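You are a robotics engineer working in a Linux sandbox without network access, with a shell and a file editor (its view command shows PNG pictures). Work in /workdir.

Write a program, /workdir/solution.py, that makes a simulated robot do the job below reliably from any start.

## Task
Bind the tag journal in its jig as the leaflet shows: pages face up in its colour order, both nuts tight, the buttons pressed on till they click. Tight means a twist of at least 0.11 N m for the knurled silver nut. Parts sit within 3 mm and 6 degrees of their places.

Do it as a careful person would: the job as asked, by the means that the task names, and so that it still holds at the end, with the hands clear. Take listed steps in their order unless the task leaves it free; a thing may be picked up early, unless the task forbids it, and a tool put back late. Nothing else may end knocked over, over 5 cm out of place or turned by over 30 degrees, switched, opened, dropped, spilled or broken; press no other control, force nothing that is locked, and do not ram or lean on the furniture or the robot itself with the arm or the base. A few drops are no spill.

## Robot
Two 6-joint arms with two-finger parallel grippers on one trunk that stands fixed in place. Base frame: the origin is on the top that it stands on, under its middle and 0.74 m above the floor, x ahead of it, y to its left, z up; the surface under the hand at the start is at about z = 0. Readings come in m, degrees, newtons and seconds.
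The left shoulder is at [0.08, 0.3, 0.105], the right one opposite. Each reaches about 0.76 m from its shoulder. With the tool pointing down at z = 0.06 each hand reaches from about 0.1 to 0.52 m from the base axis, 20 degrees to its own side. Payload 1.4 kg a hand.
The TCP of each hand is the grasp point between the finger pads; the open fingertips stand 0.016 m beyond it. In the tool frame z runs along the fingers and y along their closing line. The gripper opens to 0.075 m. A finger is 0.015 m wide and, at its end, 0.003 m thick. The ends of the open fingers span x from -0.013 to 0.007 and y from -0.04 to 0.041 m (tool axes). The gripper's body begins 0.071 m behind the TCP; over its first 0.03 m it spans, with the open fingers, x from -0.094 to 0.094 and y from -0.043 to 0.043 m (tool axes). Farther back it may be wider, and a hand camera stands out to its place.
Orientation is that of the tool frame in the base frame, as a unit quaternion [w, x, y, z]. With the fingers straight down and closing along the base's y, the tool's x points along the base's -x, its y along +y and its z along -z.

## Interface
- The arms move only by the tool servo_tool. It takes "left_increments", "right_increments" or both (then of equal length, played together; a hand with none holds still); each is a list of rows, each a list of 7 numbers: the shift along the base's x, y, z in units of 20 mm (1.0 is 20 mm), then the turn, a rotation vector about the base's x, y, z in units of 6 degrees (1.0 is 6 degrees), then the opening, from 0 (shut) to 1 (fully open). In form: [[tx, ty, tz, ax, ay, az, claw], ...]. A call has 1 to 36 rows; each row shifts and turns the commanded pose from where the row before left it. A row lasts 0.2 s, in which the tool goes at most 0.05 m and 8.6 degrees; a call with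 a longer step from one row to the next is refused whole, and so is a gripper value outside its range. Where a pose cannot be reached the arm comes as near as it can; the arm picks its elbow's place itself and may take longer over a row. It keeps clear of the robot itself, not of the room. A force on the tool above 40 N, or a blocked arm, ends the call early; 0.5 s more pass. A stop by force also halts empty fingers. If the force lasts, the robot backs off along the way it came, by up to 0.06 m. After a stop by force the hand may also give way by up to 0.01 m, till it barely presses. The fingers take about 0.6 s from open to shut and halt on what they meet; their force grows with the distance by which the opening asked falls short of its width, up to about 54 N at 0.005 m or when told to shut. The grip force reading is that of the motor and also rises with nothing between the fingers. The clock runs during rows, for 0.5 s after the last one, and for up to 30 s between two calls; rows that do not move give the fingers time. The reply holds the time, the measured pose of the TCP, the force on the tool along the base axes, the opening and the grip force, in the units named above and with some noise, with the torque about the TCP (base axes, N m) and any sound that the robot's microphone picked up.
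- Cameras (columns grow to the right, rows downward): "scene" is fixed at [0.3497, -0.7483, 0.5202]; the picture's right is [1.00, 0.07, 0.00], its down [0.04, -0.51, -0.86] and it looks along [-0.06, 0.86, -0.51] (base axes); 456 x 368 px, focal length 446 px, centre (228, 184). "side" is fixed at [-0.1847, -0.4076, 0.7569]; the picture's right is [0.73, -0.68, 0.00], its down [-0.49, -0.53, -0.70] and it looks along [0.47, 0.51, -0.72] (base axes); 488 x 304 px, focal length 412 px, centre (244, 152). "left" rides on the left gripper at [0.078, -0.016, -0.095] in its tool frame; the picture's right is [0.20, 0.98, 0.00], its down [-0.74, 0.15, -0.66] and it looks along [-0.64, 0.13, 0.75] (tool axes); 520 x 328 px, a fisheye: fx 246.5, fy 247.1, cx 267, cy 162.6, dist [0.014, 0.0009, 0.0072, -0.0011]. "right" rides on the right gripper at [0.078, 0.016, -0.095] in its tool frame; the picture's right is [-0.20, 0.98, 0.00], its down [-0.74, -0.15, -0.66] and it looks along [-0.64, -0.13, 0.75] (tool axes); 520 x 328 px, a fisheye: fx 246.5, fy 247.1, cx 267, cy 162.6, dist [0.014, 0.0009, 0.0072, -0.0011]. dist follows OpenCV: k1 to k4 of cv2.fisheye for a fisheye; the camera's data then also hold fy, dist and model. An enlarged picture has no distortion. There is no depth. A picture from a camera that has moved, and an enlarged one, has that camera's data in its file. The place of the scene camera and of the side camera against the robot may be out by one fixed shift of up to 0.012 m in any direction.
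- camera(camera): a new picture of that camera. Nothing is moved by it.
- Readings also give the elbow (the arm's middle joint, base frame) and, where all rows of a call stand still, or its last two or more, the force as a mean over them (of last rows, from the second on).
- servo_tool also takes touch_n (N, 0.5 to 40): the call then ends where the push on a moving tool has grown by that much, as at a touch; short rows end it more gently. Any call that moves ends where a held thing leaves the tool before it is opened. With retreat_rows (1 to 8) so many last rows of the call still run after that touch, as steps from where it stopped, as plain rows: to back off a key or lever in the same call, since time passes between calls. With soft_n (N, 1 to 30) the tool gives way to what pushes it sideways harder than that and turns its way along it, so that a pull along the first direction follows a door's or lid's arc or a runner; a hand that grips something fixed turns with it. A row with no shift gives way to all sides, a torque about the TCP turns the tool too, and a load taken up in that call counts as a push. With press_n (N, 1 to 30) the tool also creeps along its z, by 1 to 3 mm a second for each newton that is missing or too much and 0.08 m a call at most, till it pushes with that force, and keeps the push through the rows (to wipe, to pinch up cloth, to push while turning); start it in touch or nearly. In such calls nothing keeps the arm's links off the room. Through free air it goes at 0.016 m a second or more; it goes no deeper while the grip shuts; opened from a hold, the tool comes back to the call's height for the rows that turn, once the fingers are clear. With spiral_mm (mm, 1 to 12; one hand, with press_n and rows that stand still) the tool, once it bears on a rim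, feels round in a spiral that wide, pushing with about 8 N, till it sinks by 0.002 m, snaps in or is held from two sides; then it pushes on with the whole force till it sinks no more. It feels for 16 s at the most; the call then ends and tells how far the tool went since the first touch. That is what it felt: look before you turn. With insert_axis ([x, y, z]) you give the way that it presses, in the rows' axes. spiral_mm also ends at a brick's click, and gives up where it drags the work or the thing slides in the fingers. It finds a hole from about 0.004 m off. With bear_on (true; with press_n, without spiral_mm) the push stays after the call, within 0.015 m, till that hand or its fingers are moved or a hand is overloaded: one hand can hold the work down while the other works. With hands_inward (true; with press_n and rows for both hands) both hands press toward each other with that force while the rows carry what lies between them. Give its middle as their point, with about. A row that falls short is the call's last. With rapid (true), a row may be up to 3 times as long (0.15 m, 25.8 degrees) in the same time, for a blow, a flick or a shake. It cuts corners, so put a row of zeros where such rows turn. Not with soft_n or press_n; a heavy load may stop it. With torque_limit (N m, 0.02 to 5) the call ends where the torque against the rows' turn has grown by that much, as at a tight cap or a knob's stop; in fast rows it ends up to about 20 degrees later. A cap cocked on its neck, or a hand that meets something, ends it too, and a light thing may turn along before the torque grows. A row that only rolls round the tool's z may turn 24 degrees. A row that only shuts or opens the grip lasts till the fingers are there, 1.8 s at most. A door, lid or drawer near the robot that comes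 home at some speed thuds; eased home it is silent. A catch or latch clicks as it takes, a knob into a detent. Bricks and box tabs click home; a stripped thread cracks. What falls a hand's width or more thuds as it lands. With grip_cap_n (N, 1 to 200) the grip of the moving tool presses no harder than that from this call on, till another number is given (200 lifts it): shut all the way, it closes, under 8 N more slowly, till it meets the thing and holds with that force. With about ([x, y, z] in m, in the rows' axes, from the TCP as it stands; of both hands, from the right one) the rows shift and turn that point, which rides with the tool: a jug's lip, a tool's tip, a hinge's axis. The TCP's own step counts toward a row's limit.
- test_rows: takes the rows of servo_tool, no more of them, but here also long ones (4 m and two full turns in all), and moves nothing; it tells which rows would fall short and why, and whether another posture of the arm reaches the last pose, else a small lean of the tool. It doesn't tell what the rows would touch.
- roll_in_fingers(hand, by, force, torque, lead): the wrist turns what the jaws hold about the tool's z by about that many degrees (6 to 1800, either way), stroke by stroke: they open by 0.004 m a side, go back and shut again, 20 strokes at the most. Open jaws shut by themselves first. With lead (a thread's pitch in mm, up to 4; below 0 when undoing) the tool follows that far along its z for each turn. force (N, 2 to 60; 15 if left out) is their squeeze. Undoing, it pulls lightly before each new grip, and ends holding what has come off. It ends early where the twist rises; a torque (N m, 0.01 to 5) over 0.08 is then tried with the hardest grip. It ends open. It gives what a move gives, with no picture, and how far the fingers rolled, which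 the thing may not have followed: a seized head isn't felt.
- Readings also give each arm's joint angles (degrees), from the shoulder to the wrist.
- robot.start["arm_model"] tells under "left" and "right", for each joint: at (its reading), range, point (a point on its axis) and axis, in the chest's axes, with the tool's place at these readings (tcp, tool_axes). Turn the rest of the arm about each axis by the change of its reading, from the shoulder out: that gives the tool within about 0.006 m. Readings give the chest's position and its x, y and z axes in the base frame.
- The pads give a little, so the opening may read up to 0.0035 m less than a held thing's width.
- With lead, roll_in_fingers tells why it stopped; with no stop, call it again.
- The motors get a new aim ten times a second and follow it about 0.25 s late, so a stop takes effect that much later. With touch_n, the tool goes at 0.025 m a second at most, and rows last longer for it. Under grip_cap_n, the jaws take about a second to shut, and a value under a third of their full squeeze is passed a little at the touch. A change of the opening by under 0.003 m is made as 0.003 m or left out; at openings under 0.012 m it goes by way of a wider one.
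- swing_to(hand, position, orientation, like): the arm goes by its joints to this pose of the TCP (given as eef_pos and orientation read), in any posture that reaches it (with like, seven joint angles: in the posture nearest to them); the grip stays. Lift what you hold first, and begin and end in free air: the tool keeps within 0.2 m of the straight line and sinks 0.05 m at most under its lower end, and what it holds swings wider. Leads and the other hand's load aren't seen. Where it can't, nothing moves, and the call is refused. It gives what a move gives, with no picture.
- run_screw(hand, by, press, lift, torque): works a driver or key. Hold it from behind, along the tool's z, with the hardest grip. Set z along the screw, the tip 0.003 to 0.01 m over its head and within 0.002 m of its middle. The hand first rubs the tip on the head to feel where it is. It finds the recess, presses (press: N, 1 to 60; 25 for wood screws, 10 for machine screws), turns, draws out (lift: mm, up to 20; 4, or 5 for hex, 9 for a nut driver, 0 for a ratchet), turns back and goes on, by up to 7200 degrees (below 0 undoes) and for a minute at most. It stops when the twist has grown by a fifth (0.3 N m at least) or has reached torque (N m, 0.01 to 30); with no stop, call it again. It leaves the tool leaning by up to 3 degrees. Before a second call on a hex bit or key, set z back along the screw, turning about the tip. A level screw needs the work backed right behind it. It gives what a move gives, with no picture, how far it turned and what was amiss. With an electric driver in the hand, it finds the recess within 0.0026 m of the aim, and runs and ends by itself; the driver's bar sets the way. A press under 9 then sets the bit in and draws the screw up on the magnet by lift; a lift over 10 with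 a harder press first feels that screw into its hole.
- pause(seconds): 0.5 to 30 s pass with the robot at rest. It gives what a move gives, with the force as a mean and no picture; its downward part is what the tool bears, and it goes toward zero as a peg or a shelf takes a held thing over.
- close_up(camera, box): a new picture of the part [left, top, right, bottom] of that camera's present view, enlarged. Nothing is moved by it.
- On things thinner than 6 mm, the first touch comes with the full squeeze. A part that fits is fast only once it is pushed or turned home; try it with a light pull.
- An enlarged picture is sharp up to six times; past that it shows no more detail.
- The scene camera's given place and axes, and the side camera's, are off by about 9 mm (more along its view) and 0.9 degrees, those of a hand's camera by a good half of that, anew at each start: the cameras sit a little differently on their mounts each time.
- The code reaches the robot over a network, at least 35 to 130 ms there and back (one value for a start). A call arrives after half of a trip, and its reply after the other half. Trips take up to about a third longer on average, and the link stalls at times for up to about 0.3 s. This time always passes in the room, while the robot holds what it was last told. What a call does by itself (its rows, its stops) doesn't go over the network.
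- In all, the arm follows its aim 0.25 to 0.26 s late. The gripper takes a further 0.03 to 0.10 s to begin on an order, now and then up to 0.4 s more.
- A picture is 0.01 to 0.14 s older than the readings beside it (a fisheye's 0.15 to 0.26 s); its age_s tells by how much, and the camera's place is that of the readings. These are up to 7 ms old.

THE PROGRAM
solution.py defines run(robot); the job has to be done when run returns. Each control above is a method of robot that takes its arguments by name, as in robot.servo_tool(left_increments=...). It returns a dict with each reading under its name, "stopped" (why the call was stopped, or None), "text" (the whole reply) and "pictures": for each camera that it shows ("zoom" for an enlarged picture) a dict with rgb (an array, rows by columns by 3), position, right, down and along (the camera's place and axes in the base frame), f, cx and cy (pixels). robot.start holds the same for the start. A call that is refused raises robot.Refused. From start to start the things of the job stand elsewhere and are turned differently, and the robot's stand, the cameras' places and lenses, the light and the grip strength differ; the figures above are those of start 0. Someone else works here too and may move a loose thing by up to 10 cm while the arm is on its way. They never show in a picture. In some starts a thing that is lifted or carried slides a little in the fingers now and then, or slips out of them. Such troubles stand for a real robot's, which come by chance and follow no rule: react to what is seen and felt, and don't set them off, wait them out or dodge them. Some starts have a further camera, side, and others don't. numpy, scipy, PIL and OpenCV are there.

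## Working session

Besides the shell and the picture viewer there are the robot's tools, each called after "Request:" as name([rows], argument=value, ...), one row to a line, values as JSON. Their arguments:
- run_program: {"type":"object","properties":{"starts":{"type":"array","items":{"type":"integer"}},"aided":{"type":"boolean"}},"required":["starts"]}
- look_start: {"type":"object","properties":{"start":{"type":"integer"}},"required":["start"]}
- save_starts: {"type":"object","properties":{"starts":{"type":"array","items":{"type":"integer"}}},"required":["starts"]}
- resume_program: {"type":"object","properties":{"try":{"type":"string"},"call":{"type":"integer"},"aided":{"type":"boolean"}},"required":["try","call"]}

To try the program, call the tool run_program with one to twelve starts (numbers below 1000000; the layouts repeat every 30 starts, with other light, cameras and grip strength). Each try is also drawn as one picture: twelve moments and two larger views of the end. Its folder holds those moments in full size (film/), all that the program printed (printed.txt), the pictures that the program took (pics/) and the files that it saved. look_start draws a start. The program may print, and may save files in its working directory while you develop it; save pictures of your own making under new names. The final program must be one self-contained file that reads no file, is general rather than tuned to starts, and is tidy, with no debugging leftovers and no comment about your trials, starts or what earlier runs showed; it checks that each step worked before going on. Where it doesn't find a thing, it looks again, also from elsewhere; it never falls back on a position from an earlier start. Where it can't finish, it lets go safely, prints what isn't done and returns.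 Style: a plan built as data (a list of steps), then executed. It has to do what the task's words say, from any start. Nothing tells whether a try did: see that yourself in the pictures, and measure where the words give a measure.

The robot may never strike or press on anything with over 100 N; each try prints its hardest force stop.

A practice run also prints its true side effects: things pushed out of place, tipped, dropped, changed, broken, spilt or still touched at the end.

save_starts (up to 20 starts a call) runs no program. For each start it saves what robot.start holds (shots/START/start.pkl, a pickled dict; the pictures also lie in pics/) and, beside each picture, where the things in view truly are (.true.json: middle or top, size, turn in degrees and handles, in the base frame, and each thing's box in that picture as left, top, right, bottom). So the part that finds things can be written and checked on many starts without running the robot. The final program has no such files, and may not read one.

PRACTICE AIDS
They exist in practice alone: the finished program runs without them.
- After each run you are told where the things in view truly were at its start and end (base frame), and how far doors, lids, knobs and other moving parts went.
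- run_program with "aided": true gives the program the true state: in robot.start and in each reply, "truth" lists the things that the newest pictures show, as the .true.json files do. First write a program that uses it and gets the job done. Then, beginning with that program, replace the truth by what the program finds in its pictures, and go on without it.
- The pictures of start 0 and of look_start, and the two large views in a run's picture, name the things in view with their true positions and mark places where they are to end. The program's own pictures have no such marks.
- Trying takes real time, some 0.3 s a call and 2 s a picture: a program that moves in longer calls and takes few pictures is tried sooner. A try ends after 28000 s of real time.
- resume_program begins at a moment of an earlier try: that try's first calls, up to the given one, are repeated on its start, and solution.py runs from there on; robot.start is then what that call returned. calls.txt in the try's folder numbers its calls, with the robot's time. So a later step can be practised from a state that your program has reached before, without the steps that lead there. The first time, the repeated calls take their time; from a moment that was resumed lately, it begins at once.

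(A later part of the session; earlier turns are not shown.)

```bash
cd /workdir && cat src/f_bench.py
```

```text
# ---------------------------------------------------------------- the things on the bench

class Thing:
    """Something that has been seen. Its pose is kept in the tool's frame while an arm holds it."""

    def __init__(self, name, shape, local=np.eye(4), holder=None):
        self.name, self.shape, self.local, self.holder = name, shape, local, holder
        self.levelled, self.fitted, self.votes = False, False, Counter({name: 0.5})

    def correct(self, step):
        self.local = nudged(self.local, step)

    @property
    def kind(self):
        return PARTS[self.name].kind

    @property
    def round(self):
        return self.shape.symmetry == 0

    @property
    def small(self):
        return self.shape.symmetry != 1

    @property
    def loose(self):
        return not (self.holder or self.fitted)

    @property
    def pose(self):
        return self.holder.tool @ self.local if self.holder else self.local

    @property
    def middle(self):
        return apply(self.pose, self.shape.middle)

    @property
    def corners(self):
        return apply(self.pose, self.shape.corners)

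    def slopes(self):
        if not self.holder:
            return [(self, np.eye(6))]
        return self.holder.geometry.slopes(self.pose[:3, 3]) + [(self, rotated(self.holder.tool[:3, :3]))]

    def judge(self, colour):
        """One view can deceive, so all views of a plate have a say in which of its family it is."""
        self.votes.update({name: 1 if name in DULL else 3 for name, part in PARTS.items()
                           if part.kind in self.kind.family and looks_like(name, colour)})
        self.name = max(self.votes, key=self.votes.get)
        self.shape = self.kind.shape

    def gap(self, points):
        """How far the points are from the thing's outline, seen from above it."""
        flat, corners = apply(inverse(self.pose), points)[..., :2], self.shape.corners[:, :2]
        return np.linalg.norm(flat - flat.clip(corners.min(0), corners.max(0)), axis=-1)


# How far a thing may have moved since it was last seen: not at all, or hardly, a little and much.
UNMOVED = [np.zeros((6, 6))]
MOVED = [spread(0.15 * MM, 0.3 * DEG), spread(1.5 * MM, 3 * DEG), spread(4 * MM, 10 * DEG)]
FAIR_MATCH = 0.62
FARTHEST_MATCH = 18 * MM        # of a small part; what is matched farther off may be its neighbour


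class Bench:
    """Keeps track of the parts with the hands' cameras."""

    def __init__(self, robot):
        self.belief = Belief()
        self.arms = [Arm(robot, side, self.belief) for side in ("left", "right")]
        self.things, self.stands, self.lost, self.fingers = [], [], {}, {}
        for arm in self.arms:
            self.fingers[arm] = Thing("fingers", fingers_shape(FULL_OPENING), holder=arm)
            self.belief.renew(self.fingers[arm], spread(0.2 * MM, 0.3 * DEG))

    def named(self, name):
        return [thing for thing in self.things if thing.name == name]

    @property
    def jig(self):
        return self.named("jig")[0]

    def park(self, arm):
        if arm.tool[1, 3] * arm.sense < 0.42 or arm.tool[2, 3] < 0.11:
            arm.travel(pose((0.27, 0.46 * arm.sense, 0.125), hand_down(120 * DEG * arm.sense)))

    def make_way_for(self, arm):
        self.park(self.arms[arm is self.arms[0]])

    # -------- bookkeeping

    def add(self, name, T, covariance, arm):
        """Notes a part that the arm's camera sees at the pose T."""
        thing = Thing(name, PARTS[name].kind.shape, T)
        self.things.append(thing)
        self.belief.renew(thing, covariance)
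        self.belief.recast(thing, thing.slopes() + arm.geometry.camera_slopes(T[:3, 3]))
        return thing

    def forget(self, thing):
        self.hand_over(thing, None)
        self.lost[thing.name] = thing.middle
        self.things.remove(thing)
        self.belief.drop(thing)

    def doubt(self, suspect):
        """Forgets the loose things that are suspect, so that they are looked for afresh."""
        for thing in [thing for thing in self.things if thing.loose and thing.name != "jig" and suspect(thing)]:
            self.forget(thing)

    def hand_over(self, thing, holder):
        """From now on the thing goes with that arm's tool, or, with None, stays where it is."""
        T, slopes = thing.pose, thing.slopes()
        if thing.holder:
            thing.holder.held = None
        if holder:
            holder.held = thing
            slopes = through(rotated(holder.tool[:3, :3].T),
                             slopes + through(-np.eye(6), holder.geometry.slopes(T[:3, 3])))
        thing.holder, thing.local, thing.levelled = holder, inverse(holder.tool) @ T if holder else T, False
        self.belief.recast(thing, slopes)

    def attach(self, thing, base, place, covariance):
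        """From now on the thing is taken to sit at that place on the base, give or take."""
        thing.local, thing.fitted = base.pose @ place, True
        self.belief.renew(thing, covariance)
        self.belief.recast(thing, thing.slopes() + through(carried(base.pose[:3, :3] @ place[:3, 3]), base.slopes()))

    def unsettle(self, thing, covariance):
        self.belief.renew(thing, covariance, kept=1.0)

    # -------- measuring

    def view(self, arm, picture, subject=None):
        blockers = [(fingers_shape(arm.reading("opening")), arm.tool)]
        blockers += [(thing.shape, thing.pose) for thing in self.things if thing is not subject and not thing.loose]
        if not subject or subject.name not in ("jig", "posts"):
            blockers += [(JIG.shape, jig.pose) for jig in self.named("jig")]
        return View(picture, arm.geometry.camera, blockers)

    def zoom(self, arm, points, margin=8):
        """An enlarged picture of the part of the camera's view in which the points lie."""
        pixels = arm.lens.project(apply(inverse(arm.geometry.camera), points)).clip(20, arm.lens.size - 20)
        middle, half = (pixels.min(0) + pixels.max(0)) / 2, np.maximum(np.ptp(pixels, axis=0) / 2 + margin, 36)
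        return arm.picture(np.clip([middle - half, middle + half], 0, arm.lens.size).astype(int).ravel().tolist())

    def observe(self, arm, picture, thing, moves=UNMOVED, least=FAIR_MATCH, share=0.1):
        """Learns from the thing's edges in the picture. Tells if it is there; None if it is out of view."""
        view, place = self.view(arm, picture, thing), thing.pose[:3, 3]
        slopes = thing.slopes() + through(-np.eye(6), arm.geometry.camera_slopes(place))
        sight = place - view.eye
        pixel = np.linalg.norm(sight) / picture.focal[0]
        blur, wobble = (0.1 * MM + 0.7 * pixel, 2.5 * DEG) if thing.round else (0.06 * MM + 0.25 * pixel, 0.1 * DEG)
        floor = deepened(spread(blur, wobble), sight, 0.001 + blur / np.ptp(thing.shape.corners[:, 1]))
        best, top_merit = None, 0.0
        for rank, move in enumerate(moves):
            sighting = view.fit(thing.shape, thing.pose, 2 * (self.belief.doubt(slopes) + floor + move))
            if sighting is None or sighting.share < share:
                if rank == 0:
                    return None
                continue
            if thing.small and not within(sighting.pose, thing.pose, FARTHEST_MATCH, np.inf):
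                continue
            share = max(share, 0.7 * sighting.share)
            sizes, ways = np.linalg.eigh(sighting.information)
            root = (ways * np.sqrt(sizes.clip(1e-3))).T
            residual = root @ between(thing.pose, sighting.pose) + np.linalg.solve(root.T, sighting.pull)
            noise = np.eye(6) + root @ floor @ root.T
            surprise = self.belief.surprise(through(root, slopes), residual, noise + root @ move @ root.T)
            merit = sighting.quality - 0.04 * rank - 0.003 * surprise
            if sighting.quality > least + 0.05 * rank and surprise < 50 and merit > top_merit:
                best, top_merit = (rank, through(root, slopes), residual, noise), merit
            if top_merit > 0.88 and surprise < 15:
                break
        if best is None:
            return False
        self.unsettle(thing, moves[best[0]])
        self.belief.learn(*best[1:])
        if thing.loose and (best[0] or not thing.levelled):
            self._level(thing)
        if thing.loose and not thing.levelled:
            self._unsink(thing)
        if thing.loose and thing.kind in (PAGE, SPACER, BAR):
            thing.judge(own_colour(view, thing.kind, thing.pose))
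        return True

    def _level(self, thing):
        """Takes the thing to lie flat on one of the bench's levels, once only one of them suits it."""
        slopes, noise = [(thing, np.eye(6)[2:5])], spread(0.4 * MM, 0.15 * DEG)[2:5, 2:5]
        levels = [JIG_TOP] if thing.name == "jig" else [TABLE_TOP, BOARD_TOP] + [STAND_TOP] * (not thing.round)
        residuals = [np.r_[level - thing.pose[2, 3], np.cross(thing.pose[:3, 2], EZ)[:2]] for level in levels]
        surprises = np.array([self.belief.surprise(slopes, residual, noise) for residual in residuals])
        thing.levelled = surprises.min() < 12 and np.sum(surprises < surprises.min() + 12) == 1
        if thing.levelled:
            self.belief.learn(slopes, residuals[surprises.argmin()], noise)

    def _unsink(self, thing):
        """Brings a thing up that seems to reach into the table, or into the board that its middle is over."""
        for level in (TABLE_TOP, BOARD_TOP):
            foot, below = min(thing.corners, key=lambda corner: corner[2]), thing.middle * (1, 1, 0)
            over_board = any(BOARD.distance(apply(inverse(jig.pose), below)) < -6 * MM for jig in self.named("jig"))
            if foot[2] < level - MM and (over_board or level == TABLE_TOP):
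                slopes = [(thing, carried(foot - thing.pose[:3, 3])[2:3])]
                self.belief.amend(slopes, level - foot[2:], np.eye(1) * (0.5 * MM) ** 2)

    def look(self, arm):
        """A wide picture, from which the fingers and the flat things near by are measured again."""
        picture = arm.picture()
        if arm.claw == 1:
            self.observe(arm, picture, self.fingers[arm], least=0.8, share=0.35)
        for thing in self.things:
            if thing.loose and not thing.round and np.linalg.norm(thing.middle - picture.read[:3, 3]) < 0.33:
                self.observe(arm, picture, thing, least=0.8, share=0.6)
        return picture

    def check(self, arm, thing, least=FAIR_MATCH):
        """Looks closely at a thing and tells whether it is there; follows it if it has moved a little."""
        return bool(self.observe(arm, self.zoom(arm, thing.corners, margin=14), thing, MOVED, least))


# ---------------------------------------------------------------- searching

# Places from which an arm looks round: x, y to its own side, heading of the camera's side, lean.
FIRST_LOOKS = [(0.30, 0.24, 90, 0), (0.30, 0.11, 90, 0), (0.27, -0.01, 90, 10), (0.17, 0.13, 170, 0),
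               (0.30, 0.37, 90, 0)]
FURTHER_LOOKS = [(0.30, 0.42, 180, 0), (0.28, 0.52, 270, 0), (0.40, 0.52, 210, 12), (0.40, 0.40, 240, 12),
                 (0.40, 0.28, 60, -12), (0.40, 0.16, 60, -12), (0.40, 0.08, 120, 12), (0.24, 0.22, 180, 0),
                 (0.08, 0.16, 60, 0), (0.08, 0.16, 120, 0), (0.24, 0.52, 210, 0), (0.08, 0.52, 150, -12),
                 (0.08, 0.52, 330, 0)]
LOOK_HEIGHT = 0.12


def lookout(arm, x, y, heading, lean):
    return pose((x, y * arm.sense, LOOK_HEIGHT), hand_down(heading * DEG * arm.sense, lean * DEG))


def tipped(guesses, *angles):
    """The guesses, tipped about their middles by each of the angles and to all sides."""
    return [(kind, swung(apply(T, kind.shape.middle), (x, y, 0)) @ T) for kind, T in guesses for angle in angles
            for x, y in ring(0, 0, angle * DEG, 1 + round(11 * abs(np.sin(angle * DEG)) ** 0.5))]


def small_attempts(kinds, spot, eye, depth_doubt):
    """For round parts seen at a spot: lying flat, there or beside it, or aslant, or on their rim or face."""
    flat = [(kind, pose(spot - kind.shape.middle)) for kind in kinds]
    nuts, buttons = ([guess for guess in flat if (guess[0] is NUT) == wanted] for wanted in (True, False))
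    turned = nuts + [(kind, T @ flat_pose(0, 0, 0, yaw * DEG)) for kind, T in buttons for yaw in (0, 10, 20)]
    beside = [(kind, shifted(T, (x, y, 0))) for kind, T in turned for x, y in ring(0, 0, 0.45 * kind.width, 5)]
    level, anyhow = (deepened(spread(4 * MM, np.array(angles) * DEG), spot - eye, depth_doubt)
                     for angles in ((5, 5, 3), (12, 12, 12)))
    return [(turned, level), (beside, level), (tipped(nuts, 40, 88) + tipped(buttons, 22), anyhow),
            (tipped(buttons, 55, 90, 125, 155, 180), anyhow)]


def own_colour(view, kind, T):
    """The colour that a part at T shows, or None.

    From the side only a nut is known, by the gleam of its facets; a button's back has to show its dark hole.
    """
    eye = apply(inverse(T), view.eye)
    if kind.shape.sidelong(eye):
        side = np.array([[(x, y, z) for z in (3, 5.5, 8)] for x, y in ring(0, 0, 8, 48) if unit(eye[:2]) @ (x, y) > 3])
        shades = sampled(view.picture.rgb, view.project(apply(T, side * MM))).astype(float)
        striped = shades.mean(1).std(0).mean() > 20 + 4 * shades.std(1).mean()
        return np.median(shades, axis=(0, 1)) if kind is NUT and striped else None
    colour = view.colour(apply(T, kind.face * (1, 1, eye[2] > 0)), 0.3 if kind is PAGE else 1.0)
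    if colour is None or eye[2] > 0 or kind in REVERSIBLE:
        return colour
    hole = view.colour(apply(T, band(1.2, 0)))
    return colour if hole is not None and hole.max() < 0.8 * colour.max() + 15 else None


def convincing(view, kind, sighting):
    """Whether enough of the kind's edges are matched. Seen edge on, a flat part matches any straight line."""
    shape, eye = kind.shape, apply(inverse(sighting.pose), view.eye)
    if sighting.share < 0.55 or apply(sighting.pose, shape.middle)[2] < -12 * MM:
        return False
    if shape.symmetry == 0:
        return sighting.quality > (0.68 if shape.sidelong(eye) else 0.76)
    return abs(unit(eye - shape.middle)[2]) > 0.3 and sighting.quality > (0.76 if shape.symmetry == 1 else 0.81)


def recognise(view, attempts, names):
    """Name, pose and covariance of the part that fits best in the first attempt in which one fits.

    An attempt is a list of (kind, pose) guesses and their covariance.
    """
    for guesses, covariance in attempts:
        found = []
        for kind, T in guesses:
            sighting = view.fit(kind.shape, T, covariance)
            if sighting and convincing(view, kind, sighting):
                colour = own_colour(view, kind, sighting.pose)
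                found += [(sighting.quality, name, sighting.pose, covariance / 4) for name in names
                          if PARTS[name].kind is kind and looks_like(name, colour)]
        if found:
            return max(found, key=lambda entry: entry[0])[1:]
    return None


class Scout:
    """Finds the parts that are missing."""

    def __init__(self, bench):
        self.bench, self.dead_ends = bench, []

    def missing(self):
        return [name for name, part in PARTS.items() if len(self.bench.named(name)) < part.count]

    def _taken(self, place, family, thorough):
        """Whether a known thing accounts for what is seen at a place; a lost one may lie on top of others."""
        if any(LEAFLET.distance(apply(inverse(jig.pose), place * (1, 1, 0) + 10 * MM * EZ)) < -5 * MM
               for jig in self.bench.named("jig")):
            return True
        if thorough:
            return any(thing.kind in family and (thing.loose or thing.round)
                       and np.linalg.norm(thing.middle - place) < 14 * MM for thing in self.bench.things)
        return any(thing.gap(place) < 4 * MM for thing in self.bench.things if not thing.holder)

    def _known(self, view, name, T):
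        """Whether a known part of that name lies uncovered in the line of sight to the one seen at T."""
        sight = unit(apply(T, PARTS[name].kind.shape.middle) - view.eye)
        return any(np.linalg.norm(np.cross(sight, thing.middle - view.eye)) < 9 * MM
                   and view.sees(apply(thing.pose, thing.kind.face + EZ * MM)).mean() > 0.5
                   for thing in self.bench.named(name))

    def _identify(self, arm, attempts):
        """Enlarges a spot and notes the missing part that is there, if there is one."""
        picture = self.bench.zoom(arm, np.vstack([apply(T, kind.shape.corners) for kind, T in attempts[0][0]]))
        view = self.bench.view(arm, picture)
        best = recognise(view, attempts, self.missing())
        if best is None or self._known(view, *best[:2]):
            return False
        self.bench.observe(arm, picture, self.bench.add(*best, arm))
        return True

    def _seek_flat(self, arm, picture, family, kinds, thorough):
        covariance = spread(np.array([3, 3, 7]) * MM, np.array([7, 7, 3] if thorough else [2, 2, 3]) * DEG)
        view, hints, middle = self.bench.view(arm, picture), [], kinds[0].shape.middle
        for level in JIG_TOP + np.array([0, 18, 36] if thorough else [0]) * MM:
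            for T in view.flat_candidates(kinds[0], level):
                place = apply(T, middle)
                if np.linalg.norm(place - view.eye) < 0.35 and not self._taken(place, family, thorough):
                    hints += [view.fit(kind.shape, T, covariance) for kind in kinds]
        hints = [hint for hint in hints if hint and hint.share > 0.6 and hint.quality > (0.5 if thorough else 0.7)]
        tried = []
        for hint in sorted(hints, key=lambda hint: -hint.quality):
            T = arm.geometry.camera @ inverse(view.camera) @ hint.pose
            colour = view.colour(apply(hint.pose, kinds[0].face))
            fresh = not any(within(T, other, 2 * MM, 3 * DEG) for other in tried)
            wanted = any(hint.quality > 0.7 or looks_like(name, colour)
                         for name in self.missing() if PARTS[name].kind in kinds)
            if fresh and wanted and len(tried) < 8 and not self._taken(apply(T, middle), family, thorough):
                flat = [(kind, T) for kind in kinds]
                anyhow = deepened(spread(4 * MM, 10 * DEG), apply(T, middle) - view.eye, 0.05)
                self._identify(arm, [(flat, covariance)] + [(tipped(flat, 22, 45, 75), anyhow)] * thorough)
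                tried.append(T)

    def _seek_small(self, arm, picture, family, kinds, thorough):
        view = self.bench.view(arm, picture)
        spots = [spot for spot in view.small_candidates(BOARD_TOP + 3 * MM)
                 if np.linalg.norm(spot - view.eye) < 0.3 and not self._taken(spot, family, thorough)
                 and sum(np.linalg.norm(spot - tried) < 12 * MM for tried in self.dead_ends) < 3]
        spots.sort(key=lambda spot: any(shape.distance(apply(inverse(T), spot)) < 10 * MM
                                        for shape, T in self.bench.stands))
        for spot in spots[:8 if thorough else 5]:
            attempts = small_attempts(kinds, spot, view.eye, 0.08 if thorough else 0.03)
            wanted = any(PARTS[name].kind in kinds for name in self.missing())
            if wanted and not self._taken(spot, family, thorough) and not self._identify(arm, attempts):
                self.dead_ends.append(spot)

    def _seek_on_posts(self, arm):
        """Tries whether a missing flat part hangs on the posts or leans on their tips."""
        kinds = {PARTS[name].kind for name in self.missing()} & {PAGE, COVER, SPACER, BAR}
        for jig in self.bench.named("jig"):
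            guesses = [(kind, jig.pose @ pose(EZ * height * MM, turn(-EY * pitch * DEG))) for kind in kinds
                       for height in (THREAD_FOOT - 2, POST_HEIGHT) for pitch in (0, 7, 14, 21)]
            if guesses and np.linalg.norm(jig.pose[:3, 3] - arm.tool[:3, 3]) < 0.16:
                self._identify(arm, [(guesses, spread(3 * MM, 4 * DEG))])

    def _go(self, arm, T):
        """Takes the open hand to a lookout, or as near to it as it gets."""
        self.bench.make_way_for(arm)
        with suppress(Trouble):
            arm.travel(T)
        arm.open()

    def _seek(self, arm, T, thorough=False):
        """Looks for all that is missing, from that lookout."""
        self._go(arm, T)
        picture = self.bench.look(arm)
        if thorough:
            self._seek_on_posts(arm)
        for family in FAMILIES:
            kinds = [kind for kind in family if any(PARTS[name].kind is kind for name in self.missing())]
            if kinds:
                (self._seek_small if NUT in family else self._seek_flat)(arm, picture, family, kinds, thorough)

    def survey(self):
        bench = self.bench
        for arm, place in itertools.product(bench.arms, FIRST_LOOKS):
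            self._seek(arm, lookout(arm, *place))
        for arm, place in itertools.product(bench.arms[::-1], FURTHER_LOOKS):
            if self.missing():
                self._seek(arm, lookout(arm, *place))
        self.find("jig").shape = FRAME
        for name in PARTS:
            if PARTS[name].kind is PAGE:
                self.find(name)
        plates = [thing for thing in bench.things if not thing.round and thing.name != "jig"]
        bench.stands = [(STRIP_STAND if plate.small else TAG_STANDS, raised(plate.pose, STAND_TOP - plate.pose[2, 3]))
                        for plate in plates if plate.pose[2, 3] > JIG_TOP]

    def _lookouts(self, place):
        """Arms and poses from which to search: round the place first, then everywhere."""
        general = [(arm, lookout(arm, *spot)) for arm in self.bench.arms for spot in FIRST_LOOKS + FURTHER_LOOKS]
        if place is None:
            return general
        near = [(arm, arm.above(arm.tool, CLEAR_HEIGHT)) for arm in self.bench.arms
                if np.linalg.norm(arm.tool[:2, 3] - place[:2]) < 0.1]
        arm = self.bench.arms[int(place[1] < 0)]
        foot = arm.chain.points[0]
        for angle, back in ((0, 40), (85, 80), (-85, 80), (0, 130), (0, -50)):
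            rotation = hand_down(arm.easy_heading(place) + angle * DEG)
            span = (place + rotation[:, 0] * back * MM - foot)[:2]
            position = foot[:2] + unit(span) * np.clip(np.linalg.norm(span), 0.18, 0.42)
            if position[0] > 0.14:
                near.append((arm, pose((*position, LOOK_HEIGHT), rotation)))
        return near + sorted(general, key=lambda entry: np.linalg.norm(apply(entry[1], -0.06 * EX) - place))

    def unseen(self, things, place):
        """Those of the things that are not seen where they should be, from any of the lookouts near the place."""
        for arm, T in self._lookouts(place)[:6]:
            if things:
                self._go(arm, T)
                things = [thing for thing in things if not self.bench.check(arm, thing)]
        return things

    def _urgency(self, thing):
        """Of like parts, one that lies on the jig comes first, then one that has strayed from its stand."""
        strayed = not any(within(T, thing.pose, 20 * MM, np.inf) for _, T in self.bench.stands)
        return self.bench.jig.gap(thing.middle) == 0, strayed, thing.pose[1, 3]

    def find(self, name):
        """A loose part of that name. If there is none, it may have been mistaken for a like one."""
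        self.dead_ends = []
        for arm, T in self._lookouts(self.bench.lost.get(name)):
            if name in self.missing():
                self._seek(arm, T, thorough=True)
        known = [thing for thing in self.bench.named(name) if thing.loose]
        if not known:
            self.bench.doubt(lambda thing: thing.kind in PARTS[name].kind.family)
            raise Trouble(f"no {name} is to be seen")
        return max(known, key=self._urgency)
```

```bash
cd /workdir && cat src/h_job.py
```

```text
# ---------------------------------------------------------------- the job

PLATE_GRIP = 25                 # N
FLEX = 0.22 * MM                # by which the tool reads too low for each newton that it presses with
FIRMEST_PRESS = 34              # N, on a button
SNUG, TIGHT = 0.11, 0.17        # N m, on a nut
POST_SIDES = {"first": POST_Y * MM, "second": -POST_Y * MM}
AIMS = np.array([(0, 0, 0), (0, 0, 0), (1, 0, 0), (-1, 0, 0), (0, 1, 0), (0, -1, 0),
                 (1, 1, 0), (-1, -1, 0), (1, -1, 0), (-1, 1, 0)]) * 1.2 * MM
YAWS = np.array([0, 0, 0] + [0, 0.8, -0.8, 0.4, -0.4, 1.5, -1.5] * 4) * DEG


class Binder:
    """Carries out the steps of the plan. Each step raises Trouble unless it is seen or felt to have worked."""

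    def __init__(self, robot):
        self.bench = Bench(robot)
        self.scout, self.planner = Scout(self.bench), Planner(self.bench)
        self.posts, self.stud = Thing("posts", POSTS), Thing("stud", STUD)
        self.pile, self.nuts = 0.0, {}

    # -------- fetching

    def _take(self, thing, route):
        """Picks the thing up. False if, from close by, it is not what or where the route was made for."""
        bench, arm, planned, name = self.bench, route.arm, thing.pose, thing.name

        def goal(height):
            if thing.round:
                return shifted(route.start, thing.middle - apply(planned, thing.shape.middle) + EZ * height)
            return raised(thing.pose @ inverse(planned) @ route.start, height)

        def still_there():
            if not bench.check(arm, thing):
                bench.forget(thing)
                return False
            tilted = thing.pose[:3, 2] @ planned[:3, 2] < np.cos(8 * DEG)
            return thing.name == name and within(goal(0), route.start, 6 * MM, 8 * DEG) and not tilted

        arm.travel(goal(55 * MM))
        arm.open(route.opening)
        bench.look(arm)
        if not still_there():
            return False
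        arm.glide(goal(np.ptp(thing.corners[:, 2]) + 8 * MM))
        if not still_there():
            return False
        arm.glide(goal(2 * MM), speed=2 * CREEP)
        if not still_there():
            return False
        arm.glide(goal(0), speed=CREEP)
        if arm.tool[2, 3] > goal(MM)[2, 3]:
            arm.glide(goal(0), speed=CREEP)
        before = arm.tool
        if not within(before, goal(0), 6 * MM, 6 * DEG):
            raise Trouble(f"the hand did not get to the {thing.name}")
        arm.grip(HARDEST_GRIP if thing.round else PLATE_GRIP)
        exact = route.rest is None or not roughly(thing, goal(0))
        if arm.span < 5 * MM or exact and not arm.grips(thing):
            raise Trouble(f"the fingers did not close on the {thing.name}")
        bench.hand_over(thing, arm)
        dragged = np.abs((inverse(before) @ arm.tool)[:3, 3])
        bench.unsettle(thing, spread(np.array([0.5, 1.5, 0.4]) * MM + dragged, 0.7 * DEG))
        arm.glide(raised(arm.tool, 28 * MM))
        if not bench.check(arm, thing) and exact:
            raise Trouble(f"the {thing.name} does not sit in the fingers as it should")
        return True

    def _release(self, arm):
        self.bench.hand_over(arm.held, None)
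        arm.open(arm.span + 11 * MM)
        arm.glide(raised(arm.tool, 25 * MM))

    def _put_down(self, arm, rests):
        thing = arm.held
        T = next((T for rest in rests if (T := self.planner.letting_go(arm, rest)) is not None), None)
        if T is None:
            raise Trouble(f"there is nowhere to put the {thing.name} down")
        goal = T @ inverse(thing.local)
        floor = arm.lowest(goal) + 0.5 * MM
        arm.travel(raised(goal, 20 * MM))
        self.bench.check(arm, thing)
        arm.glide(raised(goal, floor + 5 * MM - arm.lowest(goal)))
        arm.glide(raised(goal, floor - arm.lowest(goal)), speed=CREEP)
        self._release(arm)
        if tilt(thing.kind, thing.pose[:3, 2]) < 55:
            thing.local = nudged(thing.local, np.r_[0, 0, 0, righting(thing.pose[:3, 2])])
        if thing.pose[2, 2] < 0 and thing.kind in REVERSIBLE:
            thing.local = thing.local @ swung(thing.shape.middle, EY * np.pi)
        self.bench.unsettle(thing, MOVED[1])
        if not self.bench.check(arm, thing):
            self.bench.forget(thing)

    def _fetch(self, name, seat, lift):
        """Returns an arm that holds a part of that name and can bring it to the seat from that much higher."""
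        for _ in range(8):
            thing = self.scout.find(name)
            route = self.planner.way(thing, seat, lift)
            try:
                if not self._take(thing, route):
                    continue
            except Trouble:
                self.planner.mishaps.append((route.start, MISHAP_COST))
                raise
            if route.rest is None:
                return route.arm
            self._put_down(route.arm, [route.rest] + self.planner.rests(thing))
        raise Trouble(f"the {name} could not be taken")

    # -------- setting a part on posts or on a stud

    def _sight(self, arm, pins, thing):
        """Measures the jig, the pins and the thing that goes on them in one picture."""
        bench, jig = self.bench, self.bench.jig
        if pins is self.posts:
            scene = apply(jig.pose, np.array(block((-20, 23), (-42, 42), (0, POST_HEIGHT))) * MM)
        else:
            scene = apply(pins.pose, np.array(block((-20, 20), (-28, 28), [0])) * MM)
        near_end = thing.corners[thing.shape.corners[:, 0] > -20 * MM]
        picture = bench.zoom(arm, np.vstack([scene, near_end, apply(thing.pose, -8 * MM * EX)]))
        if thing.fitted:
            bench.observe(arm, picture, thing, [spread(np.array([0.15, 0.15, 0.3]) * MM, 0.2 * DEG)])
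        elif not bench.observe(arm, picture, thing, MOVED) and not bench.check(arm, thing):
            raise Trouble(f"the {thing.name} has shifted in the fingers")
        if pins is self.posts:
            bench.observe(arm, picture, jig, share=0.05)
        else:
            bench.observe(arm, picture, bench.named("red cover")[0])
        bench.observe(arm, picture, pins, share=0.12 if pins is self.posts else 0.6)

    def _sinks(self, arm, goal):
        """Lowers the part past the pins' tips, where it is at the goal, and tells whether it went on.

        A button goes on only by a short way before its catch holds it up.
        """
        idle, least = arm.thrust, (1.3 if arm.held.name in STUD_X else 3.5) * MM
        for _ in range(7):
            arm.push(goal, 2.5 * MM)
            force = arm.thrust - idle
            depth = goal[2, 3] - arm.tool[2, 3] - FLEX * max(force, 0)
            if depth > 3.5 * MM or force > 9:
                break
        return depth > least and np.linalg.norm(between(goal, arm.tool)[:2]) < 4 * MM

    def _slip_on(self, arm, pins, seat, tips):
        """Starts the held part on the pins. Seat and the tips' height are in the pins' frame.

        Returns the part's pose on its seat, turned as suits the arm.
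        """
        thing, rise = arm.held, tips - seat[2, 3]
        T = self.planner.placing(arm, thing, inverse(thing.local), pins.pose @ seat, rise + 10 * MM)[1]
        if T is None:
            raise Trouble(f"the {thing.name} sits awkwardly in the fingers")
        seat, arm.latched = inverse(pins.pose) @ T, False

        def goal(height, shift=0.0):
            return shifted(pins.pose @ raised(seat, rise + height) @ inverse(thing.local), shift)

        if thing.round:
            aside = -unit(goal(0)[:3, 0] * (1, 1, 0)) * thing.kind.width * 0.7
        else:
            aside = -pins.pose[:3, 0] * (30 if goal(0)[:3, 0] @ pins.pose[:3, 0] > 0 else 50) * MM
        arm.travel(goal(14 * MM, aside))
        for aim in AIMS:
            self._sight(arm, pins, thing)
            for height in (9, 5, 3):
                arm.glide(goal(height * MM, aim), speed=SLOW if height == 9 else CREEP)
                self._sight(arm, pins, thing)
            if self._sinks(arm, goal(0, aim)) or arm.latched:
                return seat
            arm.glide(goal(10 * MM, aim), goal(12 * MM, aside))
            self.bench.unsettle(pins, spread(np.array([0.4, 0.4, 0]) * MM, np.array([0, 0, 0.4]) * DEG))
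        raise Trouble(f"the {thing.name} does not go on")

    def _lower(self, arm, seat):
        """Takes a plate down the posts to just above its seat.

        Where it catches on the step at the foot of their thread, it is lifted a little and tried again.
        """
        def goal(height, yaw=0.0, shift=0.0):
            return shifted(seat @ flat_pose(0, 0, height - self.pile, yaw) @ inverse(arm.held.local), shift)

        for yaw, next_yaw, aim in zip(YAWS, YAWS[1:], np.vstack([0.6 * AIMS, 1.1 * AIMS, 0.8 * AIMS])):
            arm.follow([goal((THREAD_FOOT - 5.5) * MM, yaw, aim)], 2 * SLOW)
            if arm.tool[2, 3] < goal(max((THREAD_FOOT - 2) * MM, self.pile + 2 * MM))[2, 3]:
                break
            arm.glide(goal((THREAD_FOOT + 5) * MM, next_yaw))
        else:
            raise Trouble(f"the {arm.held.name} sticks on the posts")
        arm.follow([arm.above(goal(self.pile + 1.5 * MM, yaw), seat[2, 3] + MM)], 4 * CREEP)

    def _expect_posts(self):
        play = spread(np.array([0.5, 0.5, 0.1]) * MM, np.array([0.1, 0.1, 0.5]) * DEG)
        self.bench.attach(self.posts, self.bench.jig, np.eye(4), play)

    def _confirm(self, arm, thing, pins, seat):
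        """Makes sure that a part that has been let go lies on its seat."""
        least, angle = 0.72 if thing.small else 0.55, (12 if thing.round else 4) * DEG
        for again in (False, True):
            if again:
                arm.glide(raised(arm.tool, 25 * MM))
            self.bench.attach(thing, pins, seat, spread(0.8 * MM, 1 * DEG))
            if self.bench.check(arm, thing, least) and within(pins.pose @ seat, thing.pose, 3.5 * MM, angle):
                return
        self.bench.forget(thing)
        raise Trouble(f"the {thing.name} is not seen in its place")

    # -------- the steps

    def survey(self):
        self.scout.survey()

    def thread(self, name):
        self._expect_posts()
        seat, tips = pose(EZ * self.pile), POST_HEIGHT * MM
        thing = self.scout.find(name)
        if not any(within(self.posts.pose @ seat @ T, thing.pose, 4.5 * MM, 4 * DEG) for T in symmetries(thing.kind)):
            arm = self._fetch(name, raised(self.posts.pose @ seat, 3 * MM), tips - self.pile + 10 * MM)
            thing = arm.held
            seat = raised(self._slip_on(arm, self.posts, raised(seat, 3 * MM), tips), -3 * MM)
            self._lower(arm, self.posts.pose @ seat)
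            self._release(arm)
            self._confirm(arm, thing, self.posts, seat)
        self.bench.attach(thing, self.posts, seat, MOVED[0])
        self.pile += thing.kind.height

    def set_nut(self, side):
        self._expect_posts()
        seat = pose((0, POST_SIDES[side], (POST_HEIGHT - 6) * MM))
        arm = self._fetch("nut", self.posts.pose @ seat, 20 * MM)
        nut = arm.held
        self._slip_on(arm, self.posts, seat, POST_HEIGHT * MM)
        self._release(arm)
        self._confirm(arm, nut, self.posts, seat)
        self.nuts[side] = nut

    def _stroke(self, place):
        """The arm that can roll farthest round a place, and the tool's poses, from there, for a clockwise stroke."""
        strokes = []
        for arm, lean in itertools.product(self.bench.arms, (0, 4, 8, 12)):
            poses = [pose(rotation=hand_down(arm.easy_heading(place) + angle * DEG, lean * DEG)) @ pose(-12 * MM * EZ)
                     for angle in range(104, -105, -8)]
            cost = lean / 4 + np.linalg.norm(place - arm.chain.points[0])
            for reachable, run in itertools.groupby(poses, lambda T: arm.slack(shifted(T, place)) > 7 * DEG):
                if reachable:
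                    strokes.append((arm, list(run), cost))
        if not strokes:
            raise Trouble("no arm can turn the nut")
        return max(strokes, key=lambda stroke: len(stroke[1]) - stroke[2])[:2]

    def tighten(self, side, twist):
        """Turns a nut, stroke by stroke, till it has twice been felt to take that twist."""
        nut, opening, felt = self.nuts[side], NUT.width + 13 * MM, 0
        self._expect_posts()
        height = np.clip(nut.middle[2] - NUT.height / 2 - self.posts.pose[2, 3], self.pile - 2 * MM, self.pile + 3 * MM)
        play = spread(np.array([0.2, 0.2, 1]) * MM, DEG)
        self.bench.attach(nut, self.posts, pose((0, POST_SIDES[side], height)), play)
        arm, stroke = self._stroke(nut.middle)

        def goals(lift=0.0):
            level = self.posts.pose[2, 3] + self.pile
            level += np.clip(nut.middle[2] + 2.5 * MM - level, 6.5 * MM, 10.5 * MM)
            return [shifted(T, (*nut.middle[:2], level + lift)) for T in stroke]

        self.bench.make_way_for(arm)
        arm.travel(goals(22 * MM)[0])
        arm.open(opening)
        self._sight(arm, self.posts, nut)
        arm.glide(goals(3 * MM)[0], speed=3 * CREEP)
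        for _ in range(600 // len(stroke)):
            self._sight(arm, self.posts, nut)
            arm.glide(goals()[0], speed=CREEP)
            arm.grip(HARDEST_GRIP)
            if not arm.grips(nut):
                raise Trouble("the fingers did not close on the nut")
            as_gripped = pose(EX * (inverse(goals()[0]) @ arm.tool)[0, 3])
            for reading in arm.wind([T @ as_gripped for T in goals(-MM)], SNUG):
                felt += reading > twist
                if felt == 2:
                    break
            arm.open(opening)
            if felt == 2:
                arm.glide(raised(arm.tool, 25 * MM))
                return
            self._sight(arm, self.posts, nut)
            way_back = goals(4 * MM)[arm.progress(stroke)::-1]
            arm.glide(way_back[0], *way_back)
        raise Trouble("the nut does not get tight")

    def press_on(self, name):
        bench, cover = self.bench, self.bench.named("red cover")[0]
        bench.unsettle(cover, spread(0.7 * MM, np.array([0.5, 0.5, 1.5]) * DEG))
        play = spread(np.array([0.5, 0.5, 0.1]) * MM, 0)
        bench.attach(self.stud, cover, pose((STUD_X[name] * MM, 0, COVER.height)), play)
        arm = self._fetch(name, self.stud.pose, 20 * MM)
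        button = arm.held
        seat = self._slip_on(arm, self.stud, np.eye(4), STUD_HEIGHT * MM)
        home = self.stud.pose @ seat @ inverse(button.local)
        for _ in range(16):
            if arm.latched or arm.thrust > FIRMEST_PRESS or arm.sideways_lag > 15 * MM:
                break
            arm.push(home, 2 * MM)
        arm.follow([home], 3 * CREEP)
        if arm.latched:
            self._release(arm)
        if not arm.latched:
            raise Trouble(f"the {name} has not clicked on, or has come loose again")
        bench.attach(button, self.stud, seat, MOVED[0])

    def inspect(self):
        cover = self.bench.named("red cover")[0]
        on_top = [thing for thing in self.bench.things if thing.fitted and thing.round]
        if unseen := self.scout.unseen(on_top + [cover], cover.middle):
            raise Trouble(f"the {unseen[0].name} is not seen in its place")

    # -------- when something goes wrong

    def free_hands(self):
        """Puts down what a hand holds, notes what it has lost, and lifts both hands clear."""
        for arm in self.bench.arms:
            if arm.held and not arm.lost_hold:
                with suppress(Trouble):
                    self._put_down(arm, self.planner.rests(arm.held))
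            if arm.lost_hold:
                self.bench.forget(arm.held)
            if arm.held:
                arm.glide(raised(arm.tool, -self.planner.way_down(arm)))
                self._release(arm)
            elif arm.claw == 0:
                arm.open(arm.reading("opening") + 10 * MM)
            arm.travel(arm.above(arm.tool, CLEAR_HEIGHT))

    def withdraw(self):
        self.free_hands()
        for arm in self.bench.arms:
            self.bench.park(arm)
            arm.open()

    def achieves(self, step):
        for attempt in range(7):
            try:
                if attempt:
                    self.free_hands()
                step.action(self, *step.arguments)
                return True
            except (Trouble, np.linalg.LinAlgError) as trouble:
                print(f"{step.title}: {trouble}")
        return False


Step = namedtuple("Step", "title action arguments", defaults=[()])
PAGE_ORDER = ["black", "pink", "cream", "teal", "yellow", "purple"]
LAYERS = [name for colour in PAGE_ORDER for name in (f"{colour} page", "spacer")] + ["red cover", "brass bar"]
PLAN = ([Step("find the parts", Binder.survey)]
        + [Step(f"thread the {name} on the posts", Binder.thread, [name]) for name in LAYERS]
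        + [Step("set on the first nut", Binder.set_nut, ["first"]),
           Step("run the first nut down", Binder.tighten, ["first", SNUG]),
           Step("set on the second nut", Binder.set_nut, ["second"]),
           Step("tighten the second nut", Binder.tighten, ["second", TIGHT]),
           Step("tighten the first nut", Binder.tighten, ["first", TIGHT]),
           Step("make sure of the second nut", Binder.tighten, ["second", TIGHT])]
        + [Step(f"press on the {name}", Binder.press_on, [name]) for name in STUD_X]
        + [Step("look the journal over", Binder.inspect)])
LAST_STEP = Step("take the hands away", Binder.withdraw)


def run(robot):
    binder = Binder(robot)
    undone = list(itertools.dropwhile(binder.achieves, PLAN))
    if not binder.achieves(LAST_STEP):
        undone.append(LAST_STEP)
    print("Not done: " + "; ".join(step.title for step in undone) if undone else "The journal is bound.")
```

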